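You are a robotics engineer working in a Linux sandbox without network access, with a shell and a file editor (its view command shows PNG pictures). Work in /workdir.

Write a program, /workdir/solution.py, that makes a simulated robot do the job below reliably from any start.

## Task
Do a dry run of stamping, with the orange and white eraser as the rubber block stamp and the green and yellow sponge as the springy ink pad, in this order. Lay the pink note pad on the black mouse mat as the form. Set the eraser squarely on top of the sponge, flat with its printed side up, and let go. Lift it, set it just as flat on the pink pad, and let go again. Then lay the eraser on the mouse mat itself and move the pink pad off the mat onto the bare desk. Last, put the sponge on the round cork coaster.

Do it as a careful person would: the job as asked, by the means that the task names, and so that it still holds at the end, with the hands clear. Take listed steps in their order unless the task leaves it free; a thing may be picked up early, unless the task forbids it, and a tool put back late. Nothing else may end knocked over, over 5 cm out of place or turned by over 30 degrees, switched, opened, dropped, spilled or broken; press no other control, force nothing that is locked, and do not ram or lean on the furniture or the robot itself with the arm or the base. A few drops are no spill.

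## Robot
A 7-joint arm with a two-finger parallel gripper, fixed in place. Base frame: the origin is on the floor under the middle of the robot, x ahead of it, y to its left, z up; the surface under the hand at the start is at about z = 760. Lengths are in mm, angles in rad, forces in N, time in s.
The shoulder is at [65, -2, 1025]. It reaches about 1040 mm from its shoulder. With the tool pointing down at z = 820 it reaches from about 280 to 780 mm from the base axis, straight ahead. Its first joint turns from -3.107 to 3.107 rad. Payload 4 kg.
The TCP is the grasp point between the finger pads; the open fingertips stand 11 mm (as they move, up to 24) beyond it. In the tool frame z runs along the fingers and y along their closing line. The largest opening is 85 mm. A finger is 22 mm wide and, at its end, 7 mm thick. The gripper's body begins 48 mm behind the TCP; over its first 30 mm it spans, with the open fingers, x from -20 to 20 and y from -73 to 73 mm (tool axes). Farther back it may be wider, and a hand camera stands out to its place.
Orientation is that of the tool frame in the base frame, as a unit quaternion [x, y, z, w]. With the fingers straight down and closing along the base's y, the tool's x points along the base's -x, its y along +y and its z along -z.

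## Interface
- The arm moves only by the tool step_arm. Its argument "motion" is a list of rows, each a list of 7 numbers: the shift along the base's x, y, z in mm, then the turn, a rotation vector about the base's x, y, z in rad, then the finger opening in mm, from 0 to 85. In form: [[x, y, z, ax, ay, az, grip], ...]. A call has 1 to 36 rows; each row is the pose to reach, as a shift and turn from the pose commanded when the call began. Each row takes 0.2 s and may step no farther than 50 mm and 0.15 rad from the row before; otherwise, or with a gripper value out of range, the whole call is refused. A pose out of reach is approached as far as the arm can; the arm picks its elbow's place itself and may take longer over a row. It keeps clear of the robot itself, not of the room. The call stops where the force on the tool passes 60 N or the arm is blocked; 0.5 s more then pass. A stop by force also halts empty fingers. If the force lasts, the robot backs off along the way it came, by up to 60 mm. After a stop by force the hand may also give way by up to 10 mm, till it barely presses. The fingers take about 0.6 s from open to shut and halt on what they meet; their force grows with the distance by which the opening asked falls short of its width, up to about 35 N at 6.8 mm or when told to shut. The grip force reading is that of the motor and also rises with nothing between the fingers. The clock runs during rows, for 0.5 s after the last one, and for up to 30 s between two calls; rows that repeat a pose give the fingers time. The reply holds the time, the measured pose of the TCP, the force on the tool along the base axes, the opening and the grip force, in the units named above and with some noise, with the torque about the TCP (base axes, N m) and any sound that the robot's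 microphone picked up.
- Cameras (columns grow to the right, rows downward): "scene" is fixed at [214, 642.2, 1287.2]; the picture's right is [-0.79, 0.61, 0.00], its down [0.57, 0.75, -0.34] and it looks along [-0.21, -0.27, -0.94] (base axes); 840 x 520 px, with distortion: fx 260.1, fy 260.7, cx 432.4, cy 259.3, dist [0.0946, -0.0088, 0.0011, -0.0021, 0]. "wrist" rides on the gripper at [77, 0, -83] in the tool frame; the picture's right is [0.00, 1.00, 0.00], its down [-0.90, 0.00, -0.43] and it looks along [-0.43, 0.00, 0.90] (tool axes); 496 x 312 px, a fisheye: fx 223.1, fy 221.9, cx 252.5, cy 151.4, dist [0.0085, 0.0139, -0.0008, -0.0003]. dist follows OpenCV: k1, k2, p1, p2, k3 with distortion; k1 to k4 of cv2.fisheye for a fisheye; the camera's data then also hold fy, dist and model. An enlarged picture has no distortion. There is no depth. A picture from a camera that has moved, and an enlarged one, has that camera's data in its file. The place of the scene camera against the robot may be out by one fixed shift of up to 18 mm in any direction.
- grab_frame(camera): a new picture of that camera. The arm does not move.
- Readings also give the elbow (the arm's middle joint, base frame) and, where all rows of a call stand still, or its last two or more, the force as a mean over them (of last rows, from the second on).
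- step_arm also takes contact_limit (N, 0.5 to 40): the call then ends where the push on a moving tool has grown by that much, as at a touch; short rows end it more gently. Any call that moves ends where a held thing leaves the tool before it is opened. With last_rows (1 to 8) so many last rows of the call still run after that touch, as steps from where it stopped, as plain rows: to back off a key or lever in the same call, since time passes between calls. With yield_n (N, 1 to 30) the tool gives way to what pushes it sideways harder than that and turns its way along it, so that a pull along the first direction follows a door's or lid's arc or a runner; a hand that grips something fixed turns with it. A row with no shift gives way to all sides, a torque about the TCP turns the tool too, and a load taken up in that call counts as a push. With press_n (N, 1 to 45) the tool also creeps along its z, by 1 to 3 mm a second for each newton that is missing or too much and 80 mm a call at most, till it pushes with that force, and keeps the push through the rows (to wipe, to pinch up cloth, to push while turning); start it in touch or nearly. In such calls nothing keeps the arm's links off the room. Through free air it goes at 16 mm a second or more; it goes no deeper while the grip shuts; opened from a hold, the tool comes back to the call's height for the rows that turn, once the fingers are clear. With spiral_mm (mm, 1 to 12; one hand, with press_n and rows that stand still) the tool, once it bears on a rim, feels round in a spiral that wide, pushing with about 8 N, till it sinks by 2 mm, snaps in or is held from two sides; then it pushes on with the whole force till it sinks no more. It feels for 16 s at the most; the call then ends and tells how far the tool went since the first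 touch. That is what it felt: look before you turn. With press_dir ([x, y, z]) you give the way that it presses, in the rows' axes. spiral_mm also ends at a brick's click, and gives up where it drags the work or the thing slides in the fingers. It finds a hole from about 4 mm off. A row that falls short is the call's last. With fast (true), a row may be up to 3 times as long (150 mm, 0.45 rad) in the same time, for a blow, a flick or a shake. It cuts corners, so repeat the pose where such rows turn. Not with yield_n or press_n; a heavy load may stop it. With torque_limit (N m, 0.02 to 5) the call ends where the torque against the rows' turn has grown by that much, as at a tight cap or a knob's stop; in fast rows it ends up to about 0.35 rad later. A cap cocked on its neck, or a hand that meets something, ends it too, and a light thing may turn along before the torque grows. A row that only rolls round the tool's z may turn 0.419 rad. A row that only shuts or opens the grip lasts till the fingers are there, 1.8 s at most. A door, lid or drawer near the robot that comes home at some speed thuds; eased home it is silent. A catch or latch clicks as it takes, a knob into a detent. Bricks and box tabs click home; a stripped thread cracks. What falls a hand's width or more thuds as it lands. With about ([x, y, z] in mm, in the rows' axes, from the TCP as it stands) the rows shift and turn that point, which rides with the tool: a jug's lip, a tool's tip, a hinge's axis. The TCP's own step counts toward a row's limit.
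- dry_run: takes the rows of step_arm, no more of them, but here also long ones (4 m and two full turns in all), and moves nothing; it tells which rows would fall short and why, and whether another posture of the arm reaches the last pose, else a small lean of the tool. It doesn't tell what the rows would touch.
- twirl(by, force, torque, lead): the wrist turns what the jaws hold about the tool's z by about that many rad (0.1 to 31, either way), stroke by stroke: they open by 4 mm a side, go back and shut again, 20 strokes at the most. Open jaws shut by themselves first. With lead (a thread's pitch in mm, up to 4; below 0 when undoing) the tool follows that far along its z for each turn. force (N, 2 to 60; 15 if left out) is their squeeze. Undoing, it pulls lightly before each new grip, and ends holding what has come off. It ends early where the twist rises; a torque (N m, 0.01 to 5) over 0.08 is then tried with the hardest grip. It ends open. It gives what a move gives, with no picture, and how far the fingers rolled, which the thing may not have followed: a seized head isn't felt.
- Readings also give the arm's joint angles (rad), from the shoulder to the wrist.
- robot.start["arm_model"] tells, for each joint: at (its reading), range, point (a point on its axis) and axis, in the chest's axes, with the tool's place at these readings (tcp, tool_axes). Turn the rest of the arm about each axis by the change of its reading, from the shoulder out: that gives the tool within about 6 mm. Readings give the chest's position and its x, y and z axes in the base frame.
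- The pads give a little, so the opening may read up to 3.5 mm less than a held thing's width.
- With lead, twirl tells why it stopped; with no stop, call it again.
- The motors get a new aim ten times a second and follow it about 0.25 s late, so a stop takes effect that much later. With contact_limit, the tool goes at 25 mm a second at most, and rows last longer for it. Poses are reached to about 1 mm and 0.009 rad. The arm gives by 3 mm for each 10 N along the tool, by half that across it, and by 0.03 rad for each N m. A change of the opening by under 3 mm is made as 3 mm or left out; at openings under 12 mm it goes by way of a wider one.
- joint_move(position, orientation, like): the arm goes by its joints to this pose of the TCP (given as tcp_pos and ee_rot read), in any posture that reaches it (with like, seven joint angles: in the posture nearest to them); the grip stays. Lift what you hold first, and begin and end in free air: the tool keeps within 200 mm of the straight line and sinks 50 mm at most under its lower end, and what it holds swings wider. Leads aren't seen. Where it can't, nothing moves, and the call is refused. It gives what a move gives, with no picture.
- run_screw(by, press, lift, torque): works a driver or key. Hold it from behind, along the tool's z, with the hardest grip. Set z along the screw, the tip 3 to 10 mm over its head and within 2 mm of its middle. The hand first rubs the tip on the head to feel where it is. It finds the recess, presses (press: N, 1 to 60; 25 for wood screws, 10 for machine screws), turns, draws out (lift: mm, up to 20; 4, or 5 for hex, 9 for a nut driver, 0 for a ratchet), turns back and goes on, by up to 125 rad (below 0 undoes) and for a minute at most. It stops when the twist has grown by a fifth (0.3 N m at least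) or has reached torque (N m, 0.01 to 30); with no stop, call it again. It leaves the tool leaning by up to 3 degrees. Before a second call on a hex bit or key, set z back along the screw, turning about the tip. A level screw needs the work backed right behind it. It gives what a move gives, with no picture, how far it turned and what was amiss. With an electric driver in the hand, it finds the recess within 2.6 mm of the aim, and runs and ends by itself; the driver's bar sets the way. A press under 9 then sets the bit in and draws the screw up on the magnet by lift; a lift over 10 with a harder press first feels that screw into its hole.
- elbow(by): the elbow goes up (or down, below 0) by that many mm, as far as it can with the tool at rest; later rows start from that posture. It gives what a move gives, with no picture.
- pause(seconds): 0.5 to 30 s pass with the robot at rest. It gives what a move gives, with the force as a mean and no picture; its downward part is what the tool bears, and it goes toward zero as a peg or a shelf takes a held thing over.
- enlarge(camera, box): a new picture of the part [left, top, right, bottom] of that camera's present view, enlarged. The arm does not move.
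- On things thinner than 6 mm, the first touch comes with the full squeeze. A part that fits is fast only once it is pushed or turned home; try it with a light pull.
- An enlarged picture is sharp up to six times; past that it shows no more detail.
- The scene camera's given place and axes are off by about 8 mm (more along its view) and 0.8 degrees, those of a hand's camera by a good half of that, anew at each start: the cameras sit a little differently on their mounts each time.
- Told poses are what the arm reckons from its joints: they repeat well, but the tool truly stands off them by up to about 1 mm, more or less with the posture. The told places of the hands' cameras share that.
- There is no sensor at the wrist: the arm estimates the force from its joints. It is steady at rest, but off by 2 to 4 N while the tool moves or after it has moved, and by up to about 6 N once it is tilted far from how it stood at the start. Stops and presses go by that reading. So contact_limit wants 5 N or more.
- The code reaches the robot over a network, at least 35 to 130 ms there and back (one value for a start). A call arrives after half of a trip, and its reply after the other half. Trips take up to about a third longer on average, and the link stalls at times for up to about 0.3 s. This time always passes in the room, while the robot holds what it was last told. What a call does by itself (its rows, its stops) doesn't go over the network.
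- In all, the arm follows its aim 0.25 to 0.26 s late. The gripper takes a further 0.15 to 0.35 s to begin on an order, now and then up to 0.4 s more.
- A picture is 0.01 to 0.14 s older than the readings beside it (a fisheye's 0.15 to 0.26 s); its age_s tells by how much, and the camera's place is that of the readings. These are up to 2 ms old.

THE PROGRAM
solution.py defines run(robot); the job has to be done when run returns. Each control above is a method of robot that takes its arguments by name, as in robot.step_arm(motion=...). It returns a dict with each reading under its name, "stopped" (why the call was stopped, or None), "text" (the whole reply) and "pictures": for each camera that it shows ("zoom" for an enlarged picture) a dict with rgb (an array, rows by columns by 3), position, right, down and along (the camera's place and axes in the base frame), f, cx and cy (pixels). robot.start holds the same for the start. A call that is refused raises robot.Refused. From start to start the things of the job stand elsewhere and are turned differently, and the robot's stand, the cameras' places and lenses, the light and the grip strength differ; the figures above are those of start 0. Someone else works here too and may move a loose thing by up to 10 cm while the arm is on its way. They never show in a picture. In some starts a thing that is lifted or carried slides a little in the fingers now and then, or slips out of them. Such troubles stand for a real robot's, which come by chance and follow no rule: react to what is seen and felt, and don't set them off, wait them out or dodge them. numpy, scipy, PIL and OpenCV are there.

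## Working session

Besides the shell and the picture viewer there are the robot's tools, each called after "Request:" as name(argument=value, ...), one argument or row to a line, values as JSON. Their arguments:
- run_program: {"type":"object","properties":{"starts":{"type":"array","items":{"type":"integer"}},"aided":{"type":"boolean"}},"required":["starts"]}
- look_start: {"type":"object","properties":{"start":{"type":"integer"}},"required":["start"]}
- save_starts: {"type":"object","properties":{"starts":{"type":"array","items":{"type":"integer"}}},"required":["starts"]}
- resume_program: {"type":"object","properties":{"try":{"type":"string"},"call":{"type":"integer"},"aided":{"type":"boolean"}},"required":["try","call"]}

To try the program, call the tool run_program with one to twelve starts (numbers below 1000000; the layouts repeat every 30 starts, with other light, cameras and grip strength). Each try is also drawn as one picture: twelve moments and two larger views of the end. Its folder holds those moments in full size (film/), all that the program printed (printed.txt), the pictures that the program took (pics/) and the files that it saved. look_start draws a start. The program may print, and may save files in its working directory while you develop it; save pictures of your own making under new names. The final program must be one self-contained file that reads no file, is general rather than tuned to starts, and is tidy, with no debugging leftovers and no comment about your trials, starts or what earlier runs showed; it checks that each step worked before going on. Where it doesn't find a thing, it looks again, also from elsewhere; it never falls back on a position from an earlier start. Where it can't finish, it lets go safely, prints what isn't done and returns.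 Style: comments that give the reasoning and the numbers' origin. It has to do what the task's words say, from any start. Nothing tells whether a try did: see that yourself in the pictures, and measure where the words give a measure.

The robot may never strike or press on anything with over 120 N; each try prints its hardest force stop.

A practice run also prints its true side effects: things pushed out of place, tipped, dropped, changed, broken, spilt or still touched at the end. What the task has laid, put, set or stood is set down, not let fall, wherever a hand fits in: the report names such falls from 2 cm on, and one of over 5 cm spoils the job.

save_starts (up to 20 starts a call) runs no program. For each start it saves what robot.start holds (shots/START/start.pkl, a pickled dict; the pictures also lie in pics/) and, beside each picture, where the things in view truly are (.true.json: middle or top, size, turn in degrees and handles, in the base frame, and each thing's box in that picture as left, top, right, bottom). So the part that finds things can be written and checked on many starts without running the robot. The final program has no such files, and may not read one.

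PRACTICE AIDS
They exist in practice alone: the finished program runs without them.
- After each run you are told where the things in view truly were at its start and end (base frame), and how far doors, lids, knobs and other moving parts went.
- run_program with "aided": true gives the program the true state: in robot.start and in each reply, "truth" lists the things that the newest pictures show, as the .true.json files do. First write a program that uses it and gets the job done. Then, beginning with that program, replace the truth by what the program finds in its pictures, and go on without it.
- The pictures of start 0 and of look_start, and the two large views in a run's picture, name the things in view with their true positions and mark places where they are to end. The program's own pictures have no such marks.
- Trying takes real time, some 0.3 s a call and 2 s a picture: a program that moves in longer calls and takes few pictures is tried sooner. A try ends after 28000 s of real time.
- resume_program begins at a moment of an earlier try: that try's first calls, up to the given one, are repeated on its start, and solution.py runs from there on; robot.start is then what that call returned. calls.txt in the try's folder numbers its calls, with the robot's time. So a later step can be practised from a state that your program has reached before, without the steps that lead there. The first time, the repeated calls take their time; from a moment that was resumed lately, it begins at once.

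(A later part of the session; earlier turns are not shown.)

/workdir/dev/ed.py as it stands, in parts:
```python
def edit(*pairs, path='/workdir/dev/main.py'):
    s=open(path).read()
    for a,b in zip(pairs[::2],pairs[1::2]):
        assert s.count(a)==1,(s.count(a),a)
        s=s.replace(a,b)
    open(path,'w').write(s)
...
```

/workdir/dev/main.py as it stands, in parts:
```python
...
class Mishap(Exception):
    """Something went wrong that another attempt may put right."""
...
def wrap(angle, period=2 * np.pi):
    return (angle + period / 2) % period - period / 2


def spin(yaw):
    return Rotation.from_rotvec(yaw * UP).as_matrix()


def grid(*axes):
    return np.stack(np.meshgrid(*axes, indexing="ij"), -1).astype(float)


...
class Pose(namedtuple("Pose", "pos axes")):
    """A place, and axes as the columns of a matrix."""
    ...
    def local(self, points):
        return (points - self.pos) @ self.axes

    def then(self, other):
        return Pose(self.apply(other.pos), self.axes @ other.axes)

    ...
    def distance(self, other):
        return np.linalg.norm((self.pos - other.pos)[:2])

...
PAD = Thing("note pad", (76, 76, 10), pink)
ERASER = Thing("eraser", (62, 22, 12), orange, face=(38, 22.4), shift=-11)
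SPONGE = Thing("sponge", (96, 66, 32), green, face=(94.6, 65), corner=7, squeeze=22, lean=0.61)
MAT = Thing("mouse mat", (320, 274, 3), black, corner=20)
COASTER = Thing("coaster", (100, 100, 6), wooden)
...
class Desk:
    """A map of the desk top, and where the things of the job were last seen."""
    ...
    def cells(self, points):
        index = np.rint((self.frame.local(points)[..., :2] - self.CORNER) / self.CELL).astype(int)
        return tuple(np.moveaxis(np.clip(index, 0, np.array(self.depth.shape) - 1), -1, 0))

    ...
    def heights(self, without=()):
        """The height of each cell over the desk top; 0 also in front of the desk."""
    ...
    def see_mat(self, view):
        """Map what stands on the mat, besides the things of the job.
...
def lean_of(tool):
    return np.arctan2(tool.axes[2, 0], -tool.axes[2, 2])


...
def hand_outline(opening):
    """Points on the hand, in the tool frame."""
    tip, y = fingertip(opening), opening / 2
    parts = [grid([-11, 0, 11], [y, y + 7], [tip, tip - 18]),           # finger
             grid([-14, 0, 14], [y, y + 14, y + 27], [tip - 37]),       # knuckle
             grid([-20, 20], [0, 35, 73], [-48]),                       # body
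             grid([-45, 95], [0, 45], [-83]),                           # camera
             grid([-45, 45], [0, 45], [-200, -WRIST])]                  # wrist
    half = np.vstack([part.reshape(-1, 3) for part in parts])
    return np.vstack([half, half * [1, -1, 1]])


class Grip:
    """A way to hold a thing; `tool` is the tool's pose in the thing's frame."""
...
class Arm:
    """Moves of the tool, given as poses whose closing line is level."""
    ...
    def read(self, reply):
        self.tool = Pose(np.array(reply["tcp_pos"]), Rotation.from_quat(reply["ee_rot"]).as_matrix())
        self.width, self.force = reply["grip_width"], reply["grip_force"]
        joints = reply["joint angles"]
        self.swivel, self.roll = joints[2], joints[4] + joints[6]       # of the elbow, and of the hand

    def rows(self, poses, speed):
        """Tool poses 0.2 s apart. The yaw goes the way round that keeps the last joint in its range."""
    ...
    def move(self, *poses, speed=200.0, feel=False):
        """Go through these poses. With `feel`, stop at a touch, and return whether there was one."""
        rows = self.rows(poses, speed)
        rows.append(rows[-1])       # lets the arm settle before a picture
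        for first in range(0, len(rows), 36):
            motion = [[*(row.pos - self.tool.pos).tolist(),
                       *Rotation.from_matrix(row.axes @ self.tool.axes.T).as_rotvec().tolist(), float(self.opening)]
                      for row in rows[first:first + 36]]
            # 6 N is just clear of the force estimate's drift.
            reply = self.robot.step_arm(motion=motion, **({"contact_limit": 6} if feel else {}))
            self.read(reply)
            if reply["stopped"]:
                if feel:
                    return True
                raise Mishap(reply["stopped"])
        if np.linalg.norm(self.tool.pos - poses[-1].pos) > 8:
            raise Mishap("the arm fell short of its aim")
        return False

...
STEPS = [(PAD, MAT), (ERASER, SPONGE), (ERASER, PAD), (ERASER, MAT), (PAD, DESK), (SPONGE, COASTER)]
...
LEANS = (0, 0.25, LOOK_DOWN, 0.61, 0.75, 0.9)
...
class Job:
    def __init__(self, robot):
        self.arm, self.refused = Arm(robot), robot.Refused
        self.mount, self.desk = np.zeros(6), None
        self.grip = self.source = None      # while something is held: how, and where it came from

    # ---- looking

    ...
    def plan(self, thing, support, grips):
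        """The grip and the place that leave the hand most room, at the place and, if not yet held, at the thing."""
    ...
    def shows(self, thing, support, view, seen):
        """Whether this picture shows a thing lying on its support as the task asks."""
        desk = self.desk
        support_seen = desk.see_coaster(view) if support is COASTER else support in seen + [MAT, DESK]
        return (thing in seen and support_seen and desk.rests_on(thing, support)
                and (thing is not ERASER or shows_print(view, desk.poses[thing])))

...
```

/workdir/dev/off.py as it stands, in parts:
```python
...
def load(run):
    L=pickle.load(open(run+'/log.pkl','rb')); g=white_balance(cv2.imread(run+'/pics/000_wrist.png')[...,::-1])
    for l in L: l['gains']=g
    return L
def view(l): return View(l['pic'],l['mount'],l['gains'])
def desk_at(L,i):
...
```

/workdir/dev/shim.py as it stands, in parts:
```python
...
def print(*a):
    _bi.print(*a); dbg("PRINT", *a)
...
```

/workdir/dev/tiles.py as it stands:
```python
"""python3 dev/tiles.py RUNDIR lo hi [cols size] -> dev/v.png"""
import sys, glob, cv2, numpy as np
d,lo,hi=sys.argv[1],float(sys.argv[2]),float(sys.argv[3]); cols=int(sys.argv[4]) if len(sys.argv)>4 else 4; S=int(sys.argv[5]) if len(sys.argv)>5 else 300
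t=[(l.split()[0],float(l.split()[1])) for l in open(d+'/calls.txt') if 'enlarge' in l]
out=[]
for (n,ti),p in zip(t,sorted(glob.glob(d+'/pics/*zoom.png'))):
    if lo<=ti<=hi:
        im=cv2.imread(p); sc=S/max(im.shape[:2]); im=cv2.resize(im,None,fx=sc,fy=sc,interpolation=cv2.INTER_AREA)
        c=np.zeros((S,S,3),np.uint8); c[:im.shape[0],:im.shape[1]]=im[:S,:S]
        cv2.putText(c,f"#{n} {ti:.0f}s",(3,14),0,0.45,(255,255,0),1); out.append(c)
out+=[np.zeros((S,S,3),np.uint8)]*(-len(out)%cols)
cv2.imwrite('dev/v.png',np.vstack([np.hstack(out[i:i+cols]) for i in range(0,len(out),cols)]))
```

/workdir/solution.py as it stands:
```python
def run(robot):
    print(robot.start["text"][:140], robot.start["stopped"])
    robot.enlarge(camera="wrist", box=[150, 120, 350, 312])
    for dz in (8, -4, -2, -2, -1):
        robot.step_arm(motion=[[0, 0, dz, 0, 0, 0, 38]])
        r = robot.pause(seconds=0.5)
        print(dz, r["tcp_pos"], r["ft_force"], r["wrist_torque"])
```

```bash
cd /workdir; sed -n 800,1130p dev/main.py; cat dev/ed.py dev/off.py dev/build.py
```

```text
    def station(self, x, depth=45.0):
        """Look straight down from over the front of the desk; the fingers then hide only the floor."""
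        frame = self.desk.frame
        self.travel(eased(viewpoint(frame.apply(np.array([x, depth, 0])), 300, frame.yaw + QUARTER)))

    def look_over(self, pose, back=0.0):
        """Look at a place from 230 above, standing `back`, and farther if reach, monitor or computer ask it."""
        desk, heading = self.desk, azimuth(pose.pos)
        for distance in np.arange(back, 400, 10):
            tool = eased(viewpoint(pose.pos - distance * spin(heading)[:, 0], 230, heading))
            cell = desk.cells(tool.pos)
            if (stretch(tool) < REACH - 20 and desk.depth[cell] < desk.SCREEN_DEPTH - 100
                    and desk.beyond_mat()[cell] < -70):
                break
        self.travel(tool)
        return self.look()

    def find(self, thing):
        """Look for a thing where it was last seen, then from stations along the desk."""
        def shown(view, seen):
            return self.desk.see_coaster(view) if thing is COASTER else thing in seen

        if thing in self.desk.poses and shown(*self.look_over(self.desk.poses[thing])):
            return
        self.desk.poses.pop(thing, None)
        mat = self.desk.frame.local(self.desk.poses[MAT].pos)[0]
        # Never past the middle of the mat, where the computer stands; each picture spans 600.
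        offsets = (560, 280, 0) if thing is COASTER else (280, 560, 0)
        for depth, offset in grid([45, 140], offsets).reshape(-1, 2):
            self.station(mat - np.sign(mat) * offset, depth)
            if shown(*self.look(AHEAD)) and shown(*self.look_over(self.desk.poses[thing])):
                return
        self.desk.poses.pop(thing, None)
        raise Mishap(f"the {thing.name} is not to be found")

    def sight_pad(self):
        """Find the note pad before anything is known, from a ring close round the robot, where the air is free."""
        def on_ring(heading, radius=340.0):
            # Farther round than 1.3 rad, the upper arm would meet the scene camera's mast.
            heading = np.clip(heading, -1.3, 1.3)
            return np.r_[SHOULDER[:2], DESK_LEVEL + 260] + radius * spin(heading)[:, 0]

        def sight(heading, box):
            self.arm.glide(Pose(on_ring(heading), tool_axes(heading, LOOK_DOWN)))
            view = self.arm.look(box, self.mount)
            near = [pose for pose in guesses(view, PAD, DESK_LEVEL) if np.linalg.norm(pose.pos - SHOULDER) < REACH]
            sighting = best_sighting(view, PAD, near, height_doubt=8)
            return sighting.pose if sighting and sighting.fit > 0.7 else None

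        # Draw in before the camera swings round.
        start = self.arm.tool
        ahead = azimuth(start.pos)
        self.arm.move(Pose(on_ring(ahead, np.linalg.norm((start.pos - SHOULDER)[:2])), start.axes),
                      Pose(on_ring(ahead), start.axes))
        for heading in sorted((-1.2, -0.6, 0.0, 0.45, 0.9, 1.3), key=lambda h: abs(h - ahead)):
            # Pink light in the computer can pass for the pad once, but not from two places.
            first = sight(heading, WIDE)
            second = first and sight(azimuth(first.pos), CLOSE)
            if second and second.distance(first) < 40:
                return second
        raise Mishap("the note pad is not to be found")

    def calibrate(self):
        """Measure the camera's mount and the desk's height on the note pad; returns the pad's pose.

        Turning the hand half round shows the mount's shift, and a change of height its tilt.
        """
        pad, views, sightings = self.sight_pad(), [], []
        heading = azimuth(pad.pos)

        def add_view(height, turn, lean):
            self.arm.glide(viewpoint(pad.pos, height, heading + turn, lean))
            view = self.arm.look(NARROW, self.mount)
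            sighting = best_sighting(view, PAD, guesses(view, PAD, DESK_LEVEL), height_doubt=8)
            if not sighting:
                raise Mishap("the note pad is out of sight")
            views.append(view)
            sightings.append(sighting)
            return sighting.pose

        pad = add_view(280, -QUARTER, LOOK_DOWN)
        add_view(200, QUARTER, LOOK_DOWN)
        add_view(220, 0, 0.2)
        pad = solve_mount(views, sightings)[1]
        # These pictures give the height to about 12 mm; a light touch on the pad gives it to half a mm.
        self.arm.opening = 20.0
        tip = PAD.height + fingertip(self.arm.opening)
        self.arm.move(Pose(pad.pos + (tip + 25) * UP, tool_axes(heading, 0)))
        touched = self.arm.move(self.arm.tool.shifted(-50 * UP), speed=10, feel=True)
        level = self.arm.tool.pos[2] - tip
        self.arm.withdraw(60)
        self.arm.opening = WIDEST
        add_view(200, 0, 0)
        mount, pad, error = solve_mount(views, sightings, level)
        if not touched or error > 1.0:      # 0.3 is usual
            raise Mishap("the note pad did not lie still while the camera was calibrated")
        self.mount = mount
        return Pose(np.r_[pad.pos[:2], level], pad.axes)

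    def survey(self):
        """Calibrate, then find the desk's edge and the mat from over the pad."""
        pad = self.calibrate()
        self.arm.glide(eased(viewpoint(pad.pos, 320, azimuth(pad.pos))))
        view = self.arm.look(WIDE, self.mount)
        self.desk = Desk(front_edge(view, pad))
        self.desk.note(PAD, pad)
        self.station(0)
        view = self.arm.look(WIDE, self.mount)
        mat = self.desk.find_mat(view)
        if mat is None:
            raise Mishap("the mouse mat is not to be found")
        self.desk.poses[MAT] = mat
        self.look(AHEAD)

    def survey_mat(self):
        """Measure the mat from over its front, and map afresh what lies on it."""
        desk = self.desk
        self.station(desk.frame.local(desk.poses[MAT].pos)[0])
        view = self.arm.look(AHEAD, self.mount)
        sighting = best_sighting(view, MAT, [desk.poses[MAT]], height_doubt=0)
        if not sighting:
            raise Mishap("the mouse mat is not where it seemed to be")
        desk.poses[MAT] = sighting.pose
        desk.see_wood(view)
        desk.see_things(view)
        desk.see_mat(view)

    # ---- planning

    def plan(self, thing, support, grips):
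        """The grip and the place that leave the hand most room, at the place and, if not yet held, at the thing."""
        desk = self.desk
        heights = desk.heights(without=(thing,))
        swollen = [(cv2.dilate(heights, disc(2 * margin / desk.CELL)), weight)
                   for margin, weight in ((2, 0.3), (6, 0.05), (12, 0.01))]

        def strain(grip, pose):
            tool, points = pose.then(grip.tool), pose.apply(grip.outline(grip.opening))
            if stretch(tool) > REACH or abs(facing(tool)) > 2.3 or bend(tool)[0] < 0.15:
                return np.inf
            cells, rise = desk.cells(points), points[:, 2] - desk.level
            crowding = sum(weight * np.maximum(map_[cells] - rise - 4, 0).sum() for map_, weight in swollen)
            overhead = np.minimum(desk.depth[cells] - desk.SCREEN_DEPTH, rise + CLEARANCE - desk.SCREEN_HEIGHT)
            crowding += 0.3 * np.maximum(overhead, 0).sum()
            return crowding + abs(facing(tool)) + max(stretch(tool) - 680, 0) / 5

        def keeps_wrist_bent(grip, place):
            on_the_way = [bend(pose.then(grip.tool)) for pose in turning(path, source, swing(grip, source, place))]
            return all(np.hypot(max(down, 0), aside) > 0.15 for down, aside in on_the_way)

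        source, places = desk.poses[thing], desk.places(thing, support)
        path = desk.route(thing, thing.sole, source, places[0], 0)
        options = [(grip.cost + (0 if self.grip else strain(grip, source)), grip) for grip in grips]
        options = [(cost + strain(grip, place) + abs(wrap(place.yaw - source.yaw)), grip, place)
                   for cost, grip in options if cost < np.inf for place in places]
        for cost, grip, place in sorted(options, key=lambda option: option[0]):
            if cost < 400 and keeps_wrist_bent(grip, place):        # only computer and monitor cost that much
                return grip, place
        raise Mishap(f"the hand cannot bring the {thing.name} to the {support.name}")

    # ---- handling

    def held_pose(self):
        pose = self.arm.tool.then(self.grip.tool.inverse())
        return Pose(pose.pos, spin(pose.yaw))

    def check_grip(self):
        if not self.arm.holds(self.grip):
            raise Mishap(f"the {self.grip.thing.name} is not in the fingers")

    def pick(self, grip):
        arm, thing = self.arm, grip.thing
        arm.opening = grip.opening
        above = (thing.height + CLEARANCE) * UP
        tool = self.desk.poses[thing].then(grip.tool)
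        self.travel(tool.shifted(-(self.desk.level + TRAVEL + 15 - tool.pos[2]) / -tool.axes[2, 2] * tool.axes[:, 2]))
        # The last look is from just above the thing, since it may be moved at any time.
        expected = self.desk.poses[thing]
        if arm.move(tool.shifted(above), speed=25, feel=True):
            raise Mishap(f"something is in the way above the {thing.name}")
        view, seen = self.look()
        source = self.desk.poses[thing]
        turn = wrap(source.yaw - expected.yaw, QUARTER if thing is PAD else np.pi)
        if (thing not in seen or source.distance(expected) > 12 or abs(turn) > 0.2
                or abs(source.pos[2] - expected.pos[2]) > 4):
            raise Mishap(f"the {thing.name} is no longer where it was")
        self.desk.poses[thing] = source = Pose(source.pos, spin(expected.yaw + turn))
        tool = source.then(grip.tool)
        arm.move(tool.shifted(above))
        if arm.move(tool, speed=15, feel=True) and arm.tool.pos[2] > tool.pos[2] + 3:
            raise Mishap(f"the fingers met something beside the {thing.name}")
        arm.fingers(grip.shut)
        self.grip, self.source = grip, source
        self.check_grip()
        arm.move(arm.tool.shifted(CLEARANCE * UP), speed=50)
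        self.check_grip()
        # The squashed sponge has no straight edges to check.
        if thing is not SPONGE and not confirms(self.look()[0], thing, self.held_pose()):
            raise Mishap(f"the {thing.name} does not sit in the fingers as it should")

    def carry(self, goal, short=0.0):
        """Carry the held thing just clear of the ground to over `goal`, or to `short` of it."""
        desk, grip, start = self.desk, self.grip, self.held_pose()
        turn, outline = swing(grip, start, goal), grip.outline(grip.width)
        poses = turning(desk.route(grip.thing, outline[outline[:, 2] < 25], start, goal, turn), start, turn)
        heights = cv2.dilate(np.minimum(desk.heights(without=(grip.thing,)), desk.ON_MAT), disc(10 / desk.CELL))
        needed = [(heights[desk.cells(pose.apply(outline))] - outline[:, 2]).max() for pose in poses]
        rise = ndimage.maximum_filter1d(needed, 3) + CLEARANCE      # a step early, since the arm rounds corners
        poses = [pose.shifted(up * UP).then(grip.tool) for pose, up in zip(poses, rise)
                 if pose.distance(goal) >= short]
        if poses:
            self.arm.move(*poses, speed=100)
        self.check_grip()

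    def bring(self, support, place):
        """Carry the held thing to over its place, watching whether that has been moved."""
        desk, grip = self.desk, self.grip
        if support in (MAT, DESK):
            self.carry(place)
            return place
        for short in (SHORT, 0, 0, 0):
            self.carry(place, short)
            before = desk.poses[support]
            view, seen = self.look()
            if support is COASTER:
                # This slanting, partial view is good to 8 mm: enough to tell a move, not to better the place.
                if short and desk.see_coaster(view) and desk.poses[COASTER].distance(before) < 12:
                    desk.poses[COASTER] = before
            elif support not in seen and not short:
                self.carry(place.shifted(-SHORT * spin(self.arm.tool.yaw)[:, 0]))
                if support not in self.look()[1]:
                    break
            desk.poses[grip.thing] = self.held_pose()
            place = self.plan(grip.thing, support, [grip])[1]
            if not short and desk.poses[support].distance(before) < 5:
                self.carry(place)
                return place
        raise Mishap(f"the {support.name} is no longer there")

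    def set_down(self, place):
        """Lower the held thing till it touches, let go and back out."""
        arm, grip = self.arm, self.grip
        # The touch is felt late and faintly, so aim below. The sponge would just give, by 2.5 mm before
        # that is felt, and its spring would throw things about as the fingers open; so it is eased first.
        soft = grip.thing is SPONGE or place.pos[2] > self.desk.level + SPONGE.height - 5
        tool = place.then(grip.tool)
        if arm.move(tool.shifted(-(0.5 if soft else 6) * UP), speed=10, feel=True) and soft:
            arm.move(arm.tool.shifted(2 * UP))
        if arm.tool.pos[2] > tool.pos[2] + CLEARANCE and place is not self.source:
            raise Mishap(f"something lies where the {grip.thing.name} is to go")
        arm.fingers(grip.opening)
        self.desk.poses[grip.thing], self.grip = place, None
        arm.withdraw(90)

    def free_hand(self):
        """After a mishap: put a thing that is still held back where it came from, and rise."""
        if self.grip and self.arm.holds(self.grip):
            try:
                self.carry(self.source)
                self.set_down(self.source)
            except Mishap:
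                if self.arm.holds(self.grip):
                    self.arm.move(self.arm.tool.shifted(-60 * UP), speed=10, feel=True)
        if self.grip:
            self.desk.poses[self.grip.thing] = self.held_pose()
            self.arm.fingers(self.grip.opening)
            self.grip = None
        if self.desk and self.arm.tool.pos[2] < self.desk.level + TRAVEL - 5:
            self.arm.withdraw(80)

    def shows(self, thing, support, view, seen):
        """Whether this picture shows a thing lying on its support as the task asks."""
        desk = self.desk
        support_seen = desk.see_coaster(view) if support is COASTER else support in seen + [MAT, DESK]
        return (thing in seen and support_seen and desk.rests_on(thing, support)
                and (thing is not ERASER or shows_print(view, desk.poses[thing])))

    def holds_good(self, thing, support):
        """Look a step's result over, if need be from two places, since glare comes and goes with the view."""
        return any(self.shows(thing, support, *self.look_over(self.desk.poses[thing], back)) for back in (0, 70))

    def transfer(self, thing, support, attempt):
        """Set a thing on a support and see that it lies there. After a mishap, first look for both."""
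        desk = self.desk
        # Cork passes for bare desk until the coaster is on the map; by the last step that look is stale.
        if COASTER not in desk.poses or support is COASTER:
            self.find(COASTER)
        if support is MAT:
            self.survey_mat()
        for item in (support, thing):
            if item in (PAD, ERASER, SPONGE) and (attempt or item not in desk.poses):
                self.find(item)
        if support is PAD and not desk.rests_on(PAD, MAT):      # the form belongs on the mat
            self.transfer(PAD, MAT, attempt)
        # What has failed twice is not tried the same way again.
        grips = [Grip(thing, quarters, lean) for quarters in range(4) for lean in LEANS[attempt // 2 % 3:]]
        grip, place = self.plan(thing, support, [grip for grip in grips if grip.width < WIDEST - 5])
        self.pick(grip)
        self.set_down(self.bring(support, place))
        if not (self.shows(thing, support, *self.look()) or self.holds_good(thing, support)):
            raise Mishap(f"the {thing.name} does not lie as it should on the {support.name}")

    def persist(self, action, first=0):
        """Call action(attempt) until it goes through without a mishap."""
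        for attempt in range(first, ATTEMPTS):
            try:
                if attempt > first:
                    self.free_hand()
                return action(attempt)
            except (Mishap, self.refused) as mishap:
                print(f"Mishap: {mishap}")
        raise Mishap(f"gave up after {ATTEMPTS} attempts")


def run(robot):
    job, todo = Job(robot), list(STEPS)
    try:
        job.persist(lambda attempt: job.survey())
        for review in range(3):
            while todo:
                job.persist(lambda attempt: job.transfer(*todo[0], attempt), first=review)
                todo.pop(0)
            # The last three steps have to hold at the end. Looking at them also leaves the hand high and clear.
            todo = [step for step in STEPS[:2:-1] if not job.holds_good(*step)][::-1]
            if not todo:
                break
    except (Mishap, robot.Refused) as mishap:
        print(f"Stopped: {mishap}")
        with suppress(Mishap, robot.Refused):
            job.free_hand()
    print("Not done: " + ", ".join(f"{a.name} onto {b.name}" for a, b in todo) if todo else "Done.")
def edit(*pairs, path='/workdir/dev/main.py'):
    s=open(path).read()
    for a,b in zip(pairs[::2],pairs[1::2]):
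        assert s.count(a)==1,(s.count(a),a)
        s=s.replace(a,b)
    open(path,'w').write(s)
def between(a,b,new,path='/workdir/dev/main.py'):
    s=open(path).read(); assert s.count(a)==1,(s.count(a),a); i=s.index(a); j=s.index(b,i+1) if b else len(s)
    open(path,'w').write(s[:i]+new+s[j:])
import pickle,glob,sys,numpy as np,cv2
sys.path.insert(0,'/workdir/dev')
from main import *
TH={t.name:t for t in (PAD,ERASER,SPONGE,MAT,COASTER)}
def load(run):
    L=pickle.load(open(run+'/log.pkl','rb')); g=white_balance(cv2.imread(run+'/pics/000_wrist.png')[...,::-1])
    for l in L: l['gains']=g
    return L
def view(l): return View(l['pic'],l['mount'],l['gains'])
def desk_at(L,i):
    l=L[i]; d=Desk(Pose(*l['frame']))
    for k in L[:i+1]:
        if k['frame'] is not None and not k['held']: d.see_wood(view(k))
    for n,p in l['poses'].items():
        if n=='mouse mat': d.poses[MAT]=Pose(*p)
    for n,p in l['poses'].items():
        if n!='mouse mat': d.note(TH[n],Pose(*p))
    return d
import sys
src=open('/workdir/dev/main.py').read()
if len(sys.argv)<2 or sys.argv[1]!='final': src+=open('/workdir/dev/shim.py').read()+'\n'+'\n'.join(sys.argv[1:])+'\n'
compile(src,'solution.py','exec'); open('/workdir/solution.py','w').write(src)
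```

```bash
cd /workdir; cat dev/shim.py; ls runs | tail -30; cat dev/t20.py | head -50
```

```text
# ======== development shim (not part of the final program) ========
import pickle as _pickle, builtins as _bi, time as _time, traceback as _tb, sys as _sys
_out = open("out.txt", "w"); _LOG = []; _T = {}; _J = [None]
def print(*a):
    _bi.print(*a); dbg("PRINT", *a)
def dbg(*a): _bi.print(*a, file=_out, flush=True)
def _stack():
    f = _sys._getframe(2); n = []
    while f:
        if f.f_code.co_name in ("sight_pad","calibrate","survey","survey_mat","find","look_over","pick","bring","carry","set_down","transfer","free_hand","holds_good","roll"): n.append(f.f_code.co_name)
        f = f.f_back
    return "/".join(n[::-1][-2:])
_NAMES = {"note pad":"sticky notes","eraser":"eraser","sponge":"sponge","mouse mat":"mouse mat","coaster":"coaster"}
class _Robot:
    def __init__(s, r): s.r = r; s.start = r.start; s.Refused = r.Refused; s.n = 0; s.last = r.start
    def step_arm(s, **k):
        s.n += 1; r = s.r.step_arm(**k); s.last = r
        dbg(f"  [{s.n}] t={r['clock']:.0f} {_stack()} rows={len(k['motion'])} z={r['tcp_pos'][2]} w={r['grip_width']} f={r['grip_force']} F={r['ft_force']} q6,7={np.round(r['joint angles'][2:],1).tolist()}", r["stopped"] or "")
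        return r
    def elbow(s, **k):
        s.n += 1; t = s.last['clock']; q = s.last['joint angles']; r = s.r.elbow(**k); s.last = r
        dbg(f"  [{s.n}] ELBOW dt={r['clock']-t:.1f} {np.round(q,1)} -> {np.round(r['joint angles'],1)}", r["stopped"] or ""); return r
    def enlarge(s, **k):
        s.n += 1; r = s.r.enlarge(**k); j = _J[0]
        for t in r.get("truth") or []: _T[t["name"]] = t
        _LOG.append(dict(name=_stack(), n=s.n, pic=r["pictures"]["zoom"], truth=r.get("truth"), mount=j.mount, gains=j.arm.gains, box=k["box"],
                         frame=j.desk and tuple(j.desk.frame), poses=j.desk and {t.name: tuple(p) for t, p in j.desk.poses.items()},
                         held=j.grip and j.grip.thing.name, held_pose=j.grip and tuple(j.held_pose()), read={a: b for a, b in s.last.items() if a not in ("pictures", "truth")}))
        dbg(f"  [{s.n}] PIC {len(_LOG)-1} {_stack()}")
        return r
def _wrapm(cls, name, after):
    f = getattr(cls, name)
    def g(self, *a, **k):
        t = _time.process_time(); r = f(self, *a, **k); after(self, r, _time.process_time() - t, *a); return r
    setattr(cls, name, g)
def _err(th, p):
    t = _T.get(_NAMES[th.name])
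    return "" if not t else f" err={np.round(p.pos + [0,0,th.height/2] - t['centre'],1)} tilt={t.get('tilt')}"
def _uv(d, p): return f"{np.round(d.frame.local(p.pos))} yaw={np.degrees(wrap(p.yaw-d.frame.yaw)):.0f}"
_wrapm(Desk, "see_things", lambda d, r, t, *a: dbg(f"      sees ({t:.1f}s)", "; ".join(f"{th.name} {_uv(d, d.poses[th])}{_err(th, d.poses[th])}" for th in r)))
_wrapm(Desk, "see_coaster", lambda d, r, t, *a: dbg("      coaster", r, r and _uv(d, d.poses[COASTER]) + _err(COASTER, d.poses[COASTER])))
_wrapm(Job, "plan", lambda j, r, t, *a: dbg(f"    plan ({t:.1f}s) {a[0].name}->{a[1].name} width={r[0].width} lean={np.arctan2(r[0].tool.axes[2,0],-r[0].tool.axes[2,2]):.2f} toolyaw={np.degrees(wrap(r[1].then(r[0].tool).yaw-j.desk.frame.yaw)):.0f} place={_uv(j.desk, r[1])} stretch={stretch(r[1].then(r[0].tool)):.0f}"))
_wrapm(Job, "calibrate", lambda j, r, t, *a: dbg("    mount", np.round(j.mount[:3], 1), np.round(np.degrees(j.mount[3:]), 2), "level", r.pos[2].round(1), _err(PAD, r)))
_MAPS = []
_wrapm(Desk, "route", lambda d, r, t, *a: _MAPS.append(dict(n=len(_LOG), name=a[0].name, h=np.minimum(d.heights(without=(a[0],)), 255).astype(np.uint8), path=np.column_stack(d.cells(r)))))
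_init = Job.__init__
def _i(self, robot): _init(self, robot); _J[0] = self
Job.__init__ = _i
_run = run
def run(robot):
    try: _run(_Robot(robot))
    except Exception: dbg(_tb.format_exc()); _bi.print(_tb.format_exc()[-600:])
    finally:
        j = _J[0]
        if j.desk and MAT in j.desk.poses: _MAPS.append(dict(n=len(_LOG), name="end", h=np.minimum(j.desk.heights(), 255).astype(np.uint8), path=np.zeros((0, 2), int)))
        _pickle.dump(_LOG, open("log.pkl", "wb")); _pickle.dump(_MAPS, open("maps.pkl", "wb"))
018_start116
018_start117
018_start118
018_start119
018_start120
018_start121
018_start122
018_start123
019_start112
020_start124
020_start125
020_start126
020_start127
020_start128
020_start129
021_start126
021_start127
021_start130
021_start131
021_start132
021_start133
021_start134
021_start135
021_start136
021_start137
021_start138
021_start139
022_start126
022_start139
023_start139
import sys; sys.path.insert(0,'/workdir/dev')
from off import *
for run in sorted(glob.glob('runs/016*')):
    L=load(run); d=desk_at(L,len(L)-1)
    ok=[bool(d.rests_on(*s)) for s in STEPS[3:]]
    # the pad back on the mat, whole desk mapped, coaster known
    onmat=[l for l in L if l['poses'] and 'note pad' in l['poses'] and l['poses']['note pad'][0][2]>d.level+2 and not l['held']][-1]
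    end=d.poses[PAD]; d.poses[PAD]=Pose(*onmat['poses']['note pad'])
    okm=bool(d.rests_on(PAD,MAT))
    spot=d.free_spot(PAD,DESK)
    mat=d.frame.local(d.poses[MAT].pos)[0]
    # the end state of the failure: the pad 72 mm from the coaster's middle
    d.poses[PAD]=Pose(np.r_[(d.poses[COASTER].pos-72*d.frame.axes[:,1])[:2],d.level],d.frame.axes)
    bad=[bool(d.rests_on(*s)) for s in STEPS[4:]]
    print(run[-2:],ok,okm,'spot',np.round(d.frame.local(spot.pos)[:2]-[mat,0]),'was',np.round(d.frame.local(end.pos)[:2]-[mat,0]),'bad state passes:',bad)
```

```bash
cd /workdir; cat > /tmp/e1.py <<'EOF'
import sys; sys.path.insert(0,'/workdir/dev')
from ed import *
edit('''    parts = [grid([-11, 0, 11], [y, y + 7], [tip, tip - 18]),           # finger
             grid([-14, 0, 14], [y, y + 14, y + 27], [tip - 37]),       # knuckle
''','''    parts = [grid([-11, 0, 11], [y, y + 7], [tip]),                     # fingertip
             grid([-11, 0, 11], [y + 11], [tip - 12]),                  # the finger's sloping back
             grid([-11, 0, 11], [y, y + 18], [tip - 24]),
             grid([-14, 0, 14], [y, y + 14, y + 27], [tip - 37]),       # knuckle
''',
'''        self.grip = self.source = None      # while something is held: how, and where it came from
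''','''        self.grip = self.source = None      # while something is held: how, and where it came from
        self.blocked = []                   # tool poses that the fingers could not get down to
''',
'''            crowding += 0.3 * np.maximum(overhead, 0).sum()
''','''            crowding += 0.3 * np.maximum(overhead, 0).sum()
            # What the fingers have felt counts for more than what the map shows.
            crowding += 20 * sum(tool.distance(old) < 20 and abs(wrap(tool.yaw - old.yaw, np.pi)) < 0.4
                                 for old in self.blocked)
''',
'''            raise Mishap(f"the fingers met something beside the {thing.name}")
''','''            self.blocked.append(tool)
            raise Mishap(f"the fingers met something beside the {thing.name}")
''')
EOF
python3 /tmp/e1.py
cat > dev/t21.py <<'EOF'
import sys; sys.path.insert(0,'/workdir/dev')
from off import *
import importlib.util
def mod(path):
    s=importlib.util.spec_from_file_location('old',path); m=importlib.util.module_from_spec(s); s.loader.exec_module(m); return m
import main
old=mod('/workdir/dev/final_021.py')
run=sys.argv[1]
L=load(run)
i=[k for k,l in enumerate(L) if l['name'].endswith('pick') and 'sponge' in (l['poses'] or {}) and l['poses']['note pad'][0][2]>l['frame'][0][2]+2][0]
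d=desk_at(L,i); 
for l in L[:i]:
    if 'survey_mat' in l['name']: d.see_mat(view(l))
h=d.heights(without=(ERASER,))
e=d.frame.local(d.poses[ERASER].pos); print('eraser',e)
col=h[d.cells(d.poses[ERASER].pos)[0]]; print('map keyboard from depth',d.depth[0][np.argmax(col>20)])
class J(Job):
    def __init__(s): s.desk=d; s.grip=None; s.blocked=[]
j=J(); new_outline=main.hand_outline
for name,fn in (('old',old.hand_outline),('new',new_outline)):
    main.hand_outline=fn
    print(name)
    for depth in (40,50,56,62,68,74):
        row=[]
        for yaw in (0,20,45,70,90,135,160):
            d.poses[ERASER]=d.frame.then(Pose(np.array([e[0],depth,0]),spin(np.radians(yaw))))
            try:
                g,p=j.plan(ERASER,SPONGE,[Grip(ERASER,q,l) for q in range(4) for l in LEANS])
                t=d.poses[ERASER].then(g.tool)
                row.append(f"{'X' if g.width<30 else 'L'} l{lean_of(t):.2f} y{np.degrees(wrap(t.yaw-d.frame.yaw)):4.0f}")
            except Mishap: row.append('none')
        print(depth,' | '.join(row))
EOF
python3 dev/t21.py runs/022_start139; cat runs/023_start139/printed.txt | head -40
```

```text
eraser [-144.01322182   58.0509778     0.        ]
map keyboard from depth 96.0
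old
40 X l0.25 y   0 | X l0.25 y  20 | X l0.25 y  45 | X l0.25 y  70 | X l0.25 y  90 | X l0.25 y 135 | X l0.25 y 160
50 X l0.25 y   0 | X l0.25 y  20 | X l0.25 y  45 | X l0.25 y  70 | X l0.25 y  90 | X l0.25 y 135 | X l0.25 y 160
56 X l0.25 y   0 | X l0.25 y  20 | X l0.25 y  45 | X l0.25 y  70 | X l0.25 y  90 | X l0.25 y 135 | X l0.25 y 160
62 X l0.25 y   0 | X l0.25 y  20 | X l0.25 y  45 | X l0.25 y  70 | X l0.25 y  90 | X l0.25 y 135 | X l0.25 y -20
68 L l0.25 y  90 | L l0.25 y 110 | X l0.25 y  45 | X l0.25 y  70 | X l0.25 y  90 | X l0.25 y 135 | L l0.25 y  70
74 L l0.25 y  90 | L l0.25 y 110 | X l0.75 y  45 | X l0.25 y  70 | X l0.25 y  90 | X l0.25 y 135 | L l0.25 y  70
new
40 X l0.25 y   0 | X l0.25 y  20 | X l0.25 y  45 | X l0.25 y  70 | X l0.25 y  90 | X l0.25 y 135 | X l0.25 y 160
50 X l0.25 y   0 | X l0.25 y  20 | X l0.25 y  45 | X l0.25 y  70 | X l0.25 y  90 | X l0.25 y 135 | X l0.25 y 160
56 X l0.25 y   0 | X l0.25 y  20 | X l0.25 y  45 | X l0.25 y  70 | X l0.25 y  90 | X l0.25 y 135 | X l0.25 y 160
62 L l0.25 y  90 | L l0.25 y 110 | X l0.25 y  45 | X l0.25 y  70 | X l0.25 y  90 | X l0.25 y 135 | L l0.25 y  70
68 L l0.25 y  90 | L l0.25 y 110 | X l0.61 y  45 | X l0.25 y  70 | X l0.25 y  90 | X l0.25 y 135 | L l0.25 y  70
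74 L l0.25 y  90 | L l0.25 y 110 | X l0.75 y  45 | X l0.25 y  70 | X l0.25 y  90 | X l0.25 y 135 | L l0.25 y  70
clock: 99.3
tcp_pos: [324.7, 398.7, 791.8]
ee_rot: [0.906, -0.403, 0.118, 0.049]
ft_force: [-0.9, 0.5, -0.6]
wrist_torque: [-0.07, -0.15, 0. stopped in row 10: the force on the tool changed by as much as was asked; the commanded pose now lies on the row's line, as far along as the tool got
8 [324.7, 398.5, 799.7] [-0.9, -0.3, -1.3] [0.31, -0.23, 0.0]
-4 [325.0, 399.0, 796.0] [-1.4, -0.4, 0.0] [0.26, -0.13, 0.2]
-2 [325.0, 398.8, 794.1] [-1.4, -0.6, 0.4] [0.17, -0.1, 0.15]
-2 [325.1, 398.6, 792.2] [-1.5, -0.3, 1.0] [0.14, -0.1, 0.09]
-1 [325.1, 398.5, 792.1] [-1.8, -1.0, 3.5] [0.18, -0.14, 0.09]
```

```bash
cd /workdir; cat > /tmp/e2.py <<'EOF'
import sys; sys.path.insert(0,'/workdir/dev')
from ed import *
edit('''        rows.append(rows[-1])       # lets the arm settle before a picture
''','''        rows += rows[-1:] * 3       # arm and camera each lag by 0.25 s: a picture has to find both at rest
''')
EOF
python3 /tmp/e2.py
sed -n 40,58p runs/021_start139/calls.txt | cut -c1-150; grep -n "PIC\|plan" runs/022_start139/out.txt | head -30
```

```text
40 69.8 s step_arm
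41 71.4 s step_arm
42 71.5 s enlarge
43 75.7 s step_arm
44 79.1 s step_arm
45 79.2 s enlarge
46 81.2 s step_arm
47 84.6 s step_arm
48 84.7 s enlarge
49 87.8 s step_arm
50 87.9 s enlarge
51 92.0 s step_arm
52 95.4 s step_arm
53 95.5 s enlarge
54 96.8 s step_arm
55 99.3 s step_arm
56 100.9 s step_arm
57 103.8 s step_arm
58 103.9 s enlarge
3:  [3] PIC 0 calibrate/sight_pad
5:  [5] PIC 1 calibrate/sight_pad
7:  [7] PIC 2 survey/calibrate
9:  [9] PIC 3 survey/calibrate
12:  [12] PIC 4 survey/calibrate
17:  [17] PIC 5 survey/calibrate
20:  [19] PIC 6 survey
22:  [21] PIC 7 survey
23:  [22] PIC 8 survey
26:  [24] PIC 9 transfer/find
30:  [26] PIC 10 find/look_over
34:  [28] PIC 11 transfer/survey_mat
36:    plan (0.4s) note pad->mouse mat width=76.0 lean=0.00 toolyaw=90 place=[280.  84.   3.] yaw=-180 stretch=552
40:  [32] PIC 12 transfer/pick
46:  [37] PIC 13 transfer/pick
52:  [42] PIC 14 transfer
54:    plan (0.2s) eraser->sponge width=22.0 lean=0.25 toolyaw=1 place=[299. 237.  35.] yaw=1 stretch=676
57:  [45] PIC 15 transfer/pick
63:  [50] PIC 16 transfer/pick
66:  [52] PIC 17 transfer/bring
68:    plan (0.2s) eraser->sponge width=22.0 lean=0.25 toolyaw=1 place=[299. 237.  35.] yaw=1 stretch=676
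70:  [54] PIC 18 transfer/bring
72:    plan (0.2s) eraser->sponge width=22.0 lean=0.25 toolyaw=1 place=[299. 237.  35.] yaw=1 stretch=676
77:  [59] PIC 19 transfer
79:    plan (0.2s) eraser->note pad width=22.0 lean=0.25 toolyaw=-0 place=[281.  84.  13.] yaw=-0 stretch=524
82:  [62] PIC 20 transfer/pick
88:  [67] PIC 21 transfer/pick
91:  [69] PIC 22 transfer/bring
93:    plan (0.2s) eraser->note pad width=22.0 lean=0.25 toolyaw=-0 place=[281.  84.  13.] yaw=-0 stretch=524
95:  [71] PIC 23 transfer/bring
```

```bash
cd /workdir; cat > dev/mkresume.py <<'EOF'
"""dev: solution.py that goes on from a logged state. usage: RUN PICINDEX FIRSTSTEP"""
import sys,base64,zlib; sys.path.insert(0,'/workdir/dev')
from off import *
run,i,first=sys.argv[1],int(sys.argv[2]),int(sys.argv[3])
L=load(run); d=desk_at(L,i+1)
for k,l in enumerate(L[:i]):
    if 'survey_mat' in l['name']:
        d2=desk_at(L,k+1); d2.see_mat(view(l)); d.bare_mat,d.mouse=d2.bare_mat,d2.mouse
st=dict(frame=[x.tolist() for x in d.frame],wood=d.bare_wood.tolist(),mat=d.bare_mat.tolist(),mouse=d.mouse.round(1).tolist(),poses={t.name:[x.tolist() for x in p] for t,p in d.poses.items()},mount=L[i]['mount'].tolist(),gains=L[i]['gains'].tolist())
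blob=base64.b64encode(zlib.compress(pickle.dumps(st))).decode()
src=open('dev/main.py').read()+open('dev/shim.py').read()+f'''
import base64,zlib
_st=_pickle.loads(zlib.decompress(base64.b64decode("{blob}")))
def _P(p): return Pose(np.array(p[0]),np.array(p[1]))
def _arm(self, robot):
    self.robot,self.opening,self.gains=robot,robot.start["grip_width"],np.array(_st["gains"]); self.read(robot.start)
Arm.__init__=_arm
def _survey(self):
    d=self.desk=Desk(_P(_st["frame"])); d.bare_wood,d.bare_mat,d.mouse=np.array(_st["wood"]),np.array(_st["mat"]),np.array(_st["mouse"])
    d.poses={{t:_P(_st["poses"][t.name]) for t in (PAD,ERASER,SPONGE,MAT,COASTER) if t.name in _st["poses"]}}
    self.mount=np.array(_st["mount"])
Job.survey=_survey
STEPS_ALL=list(STEPS)
_persist=Job.persist
_transfer=Job.transfer
_skip=[{first}]
def _tr(self,*a):
    if _skip[0]>0: _skip[0]-=1; return
    return _transfer(self,*a)
Job.transfer=_tr
'''
open('solution.py','w').write(src)
EOF
python3 dev/mkresume.py runs/022_start139 14 1; ls -la solution.py
```

```text
-rw-r--r-- 1 agent agent 84265 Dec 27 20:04 solution.py
```

Request:
resume_program(
  try="021_start139",
  call=46,
)

```text
start 139: the program ran to its end; ended at 274 s after 97 calls; force stops 0; side effects: none; picture: runs/024_start139/film.png
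truly, at the start (base frame, mm): sticky notes middle [350.0, 350.0, 765.0], turned -45.0 degrees; mouse mat middle [611.0, 268.0, 761.0], turned -46.0 degrees; eraser middle [256.0, 460.0, 766.0], turned -58.0 degrees; sponge middle [700.0, 276.0, 779.0]; plywood desk top [601.0, 460.0, 760.0], turned -45.0 degrees; coaster middle [34.0, 691.0, 763.0], turned -134.0 degrees; space key middle [228.0, 561.0, 785.0], slid to -0.0 (shut 0.0, open 4.0); n key middle [253.0, 563.0, 786.0], slid to -0.0 (shut 0.0, open 4.0); second alt key middle [279.0, 511.0, 785.0], slid to -0.0 (shut 0.0, open 4.0); b key middle [239.0, 576.0, 786.0], slid to -0.0 (shut 0.0, open 4.0); m key middle [266.0, 549.0, 786.0], slid to -0.0 (shut 0.0, open 4.0); v key middle [226.0, 589.0, 786.0], slid to -0.0 (shut 0.0, open 4.0); comma key middle [280.0, 536.0, 786.0], slid to -0.0 (shut 0.0, open 4.0); c key middle [212.0, 603.0, 786.0], slid to -0.0 (shut 0.0, open 4.0); dot key middle [294.0, 523.0, 786.0], slid to -0.0 (shut 0.0, open 4.0); fn key middle [296.0, 494.0, 785.0], slid to -0.0 (shut 0.0, open 4.0)
truly, at the end (base frame, mm): sticky notes middle [356.0, 350.0, 765.0], turned -45.0 degrees; mouse mat middle [611.0, 268.0, 761.0], turned -46.0 degrees; eraser middle [633.0, 238.0, 769.0], turned -44.0 degrees; sponge middle [37.0, 694.0, 782.0]; plywood desk top [601.0, 460.0, 760.0], turned -45.0 degrees; coaster middle [34.0, 691.0, 763.0], turned -134.0 degrees; right mouse button middle [565.0, 309.0, 789.0], slid to -0.0 (shut 0.0, open 1.0); scroll wheel middle [553.0, 319.0, 786.0], turned to -0.0 degrees (shut 0.0, open 360.0); computer mouse middle [533.0, 294.0, 783.0], turned -45.0 degrees; left mouse button middle [542.0, 329.0, 789.0], slid to -0.0 (shut 0.0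, open 1.0); forward thumb button middle [517.0, 323.0, 784.0], slid to -0.0 (shut 0.0, open 1.0); number pad enter key middle [440.0, 366.0, 786.0], slid to -0.0 (shut 0.0, open 4.0); number pad plus key middle [467.0, 393.0, 788.0], slid to -0.0 (shut 0.0, open 4.0); number pad minus key middle [487.0, 413.0, 790.0], slid to -0.0 (shut 0.0, open 4.0); lock key middle [504.0, 430.0, 791.0], slid to -0.0 (shut 0.0, open 4.0); number pad three key middle [433.0, 386.0, 786.0], slid to -0.0 (shut 0.0, open 4.0)
truly, parts that move: space key slides from 0 (shut) to 4 (open) mm: -0 at the start, -0 to -0 on the way, -0 at the end; n key slides from 0 (shut) to 4 (open) mm: -0 at the start, -0 to -0 on the way, -0 at the end; second alt key slides from 0 (shut) to 4 (open) mm: -0 at the start, -0 to -0 on the way, -0 at the end; b key slides from 0 (shut) to 4 (open) mm: -0 at the start, -0 to -0 on the way, -0 at the end; m key slides from 0 (shut) to 4 (open) mm: -0 at the start, -0 to -0 on the way, -0 at the end; v key slides from 0 (shut) to 4 (open) mm: -0 at the start, -0 to -0 on the way, -0 at the end; comma key slides from 0 (shut) to 4 (open) mm: -0 at the start, -0 to -0 on the way, -0 at the end; c key slides from 0 (shut) to 4 (open) mm: -0 at the start, -0 to -0 on the way, -0 at the end
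Mishap: the eraser is no longer where it was
Done.
```

```bash
cd /workdir; grep -v "rows=" runs/024_start139/out.txt | cut -c1-170 | head -60; grep "stopped" runs/024_start139/out.txt | cut -c1-140; cat dev/rel.py; python3 dev/tiles.py runs/024_start139 0 200 6 260
```

```text
    plan (0.3s) eraser->sponge width=62.0 lean=0.25 toolyaw=91 place=[299. 237.  35.] yaw=1 stretch=631
  [3] PIC 0 transfer/pick
      sees (0.3s) eraser [-47.  62.   0.] yaw=-3
PRINT Mishap: the eraser is no longer where it was
  [6] PIC 1 find/look_over
      sees (0.3s) sponge [301. 236.   3.] yaw=180; note pad [280.  85.   3.] yaw=90
  [8] PIC 2 find/look_over
      sees (0.2s) eraser [-48.  62.   0.] yaw=-3
    plan (0.2s) eraser->sponge width=62.0 lean=0.25 toolyaw=90 place=[301. 236.  35.] yaw=-0 stretch=630
  [11] PIC 3 transfer/pick
      sees (0.3s) eraser [-48.  61.   0.] yaw=-4
  [16] PIC 4 transfer/pick
      sees (0.2s) 
  [18] PIC 5 transfer/bring
      sees (0.2s) sponge [301. 236.   3.] yaw=180; note pad [280.  85.   3.] yaw=90
    plan (0.2s) eraser->sponge width=62.0 lean=0.25 toolyaw=90 place=[301. 236.  35.] yaw=-0 stretch=630
  [20] PIC 6 transfer/bring
      sees (0.3s) sponge [301. 236.   3.] yaw=180; note pad [280.  85.   3.] yaw=90
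    plan (0.2s) eraser->sponge width=62.0 lean=0.25 toolyaw=90 place=[301. 236.  35.] yaw=-0 stretch=630
  [26] PIC 7 transfer
      sees (0.3s) sponge [301. 236.   3.] yaw=180; note pad [280.  85.   3.] yaw=90; eraser [300. 236.  35.] yaw=0
    plan (0.2s) eraser->note pad width=22.0 lean=0.25 toolyaw=0 place=[280.  85.  13.] yaw=0 stretch=525
  [29] PIC 8 transfer/pick
      sees (0.5s) sponge [302. 236.   3.] yaw=-180; note pad [280.  85.   3.] yaw=90; eraser [300. 235.  35.] yaw=0
  [34] PIC 9 transfer/pick
      sees (0.3s) sponge [302. 236.   3.] yaw=-180; note pad [280.  85.   3.] yaw=90
  [36] PIC 10 transfer/bring
      sees (0.3s) sponge [302. 236.   3.] yaw=-180; note pad [280.  85.   3.] yaw=90
    plan (0.2s) eraser->note pad width=22.0 lean=0.25 toolyaw=0 place=[280.  85.  13.] yaw=0 stretch=525
  [38] PIC 11 transfer/bring
      sees (0.2s) note pad [280.  85.   3.] yaw=90
    plan (0.2s) eraser->note pad width=22.0 lean=0.25 toolyaw=0 place=[280.  85.  13.] yaw=0 stretch=525
  [43] PIC 12 transfer
      sees (0.4s) sponge [302. 236.   3.] yaw=-180; note pad [280.  85.   3.] yaw=90; eraser [282.  84.  13.] yaw=0
  [45] PIC 13 transfer/survey_mat
      sees (0.7s) sponge [300. 237.   3.] yaw=-179; note pad [279.  86.   3.] yaw=180; eraser [281.  85.  13.] yaw=0
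    plan (0.2s) eraser->mouse mat width=22.0 lean=0.00 toolyaw=0 place=[280. 162.   3.] yaw=0 stretch=624
  [46] ELBOW dt=2.4 [-0.5  0.4 -0.8  2.   0.1  0.5  0.4] -> [-0.4  0.4 -0.7  2.   0.   0.5  0.5] 
  [49] PIC 14 transfer/pick
      sees (0.4s) note pad [280.  85.   3.] yaw=180; eraser [281.  84.  13.] yaw=-0
  [54] PIC 15 transfer/pick
      sees (0.2s) note pad [280.  85.   3.] yaw=180
  [59] PIC 16 transfer
      sees (0.3s) sponge [301. 236.   3.] yaw=180; note pad [280.  85.   3.] yaw=90; eraser [280. 162.   3.] yaw=0
    plan (0.3s) note pad->bare desk width=76.0 lean=0.00 toolyaw=90 place=[ 4. 46.  0.] yaw=90 stretch=460
  [62] PIC 17 transfer/pick
      sees (0.4s) note pad [280.  85.   3.] yaw=90; eraser [280. 162.   3.] yaw=0
  [67] PIC 18 transfer/pick
      sees (0.2s) eraser [280. 162.   3.] yaw=0
  [72] PIC 19 transfer
      sees (0.3s) note pad [ 4. 47.  0.] yaw=180
  [74] PIC 20 find/look_over
      sees (0.3s) 
      coaster True [-464.   68.    0.] yaw=0
    plan (0.2s) sponge->coaster width=66.0 lean=0.61 toolyaw=90 place=[-464.   68.    6.] yaw=-90 stretch=584
  [77] PIC 21 transfer/pick
      sees (0.4s) sponge [301. 236.   3.] yaw=180; eraser [280. 162.   3.] yaw=0
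  [84] PIC 22 transfer/bring
      sees (0.2s) 
      coaster True [-464.   68.    0.] yaw=0
  [22] t=127 transfer/set_down rows=11 z=816.3 w=62.1 f=22.3 F=[0.0, 1.1, 1.1] q6,7=[-0.4, 1.1, 0.3, 0.9, 0.3] stopped in row 10: the force 
  [40] t=157 transfer/set_down rows=13 z=800.2 w=22.1 f=24.1 F=[-1.1, 0.6, 1.4] q6,7=[0.2, 1.6, 0.2, 0.7, -1.4] stopped in row 10: the force
  [56] t=188 transfer/set_down rows=13 z=788.2 w=22.1 f=24.5 F=[-0.5, -0.3, 2.2] q6,7=[0.2, 1.1, -0.2, 1.0, -1.1] stopped in row 10: the for
  [69] t=215 transfer/set_down rows=14 z=775.5 w=76.2 f=22.1 F=[-1.2, -0.6, 0.8] q6,7=[-0.1, 1.8, 0.2, 0.6, -0.2] stopped in row 11: the for
"""Montage of the pictures taken right after each release."""
import sys, glob, cv2, numpy as np
rows=[]
for d in sys.argv[2:]:
    calls=[l.split() for l in open(d+'/calls.txt')]
    t=[float(c[1]) for c in calls]; k=[c[3][:2] for c in calls]
    pics=sorted(glob.glob(d+'/pics/*zoom.png')); n=-1; got=[]
    for i in range(len(k)):
        if k[i]!='en': continue
        n+=1
        if i>4 and k[i-1]==k[i-2]==k[i-3]=='st' and 1.35<t[i-1]-t[i-2]<1.95 and 0.75<t[i-2]-t[i-3]<2.1 and t[i]>45:
            im=cv2.imread(pics[n]); h,w=im.shape[:2]
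            im=cv2.resize(im[int(.05*h):int(.75*h),int(.15*w):int(.85*w)],(200,200),interpolation=cv2.INTER_AREA)
            im=(255*(im/255.)**0.75).astype(np.uint8)
            cv2.putText(im,f"{d[-3:]} {t[i]:.0f}s",(3,14),0,0.45,(255,255,0),1); got.append(im)
    rows.append(got)
m=max(map(len,rows))
cv2.imwrite(sys.argv[1],np.vstack([np.hstack(r+[np.zeros((200,200,3),np.uint8)]*(m-len(r))) for r in rows]))
print([len(r) for r in rows])
```

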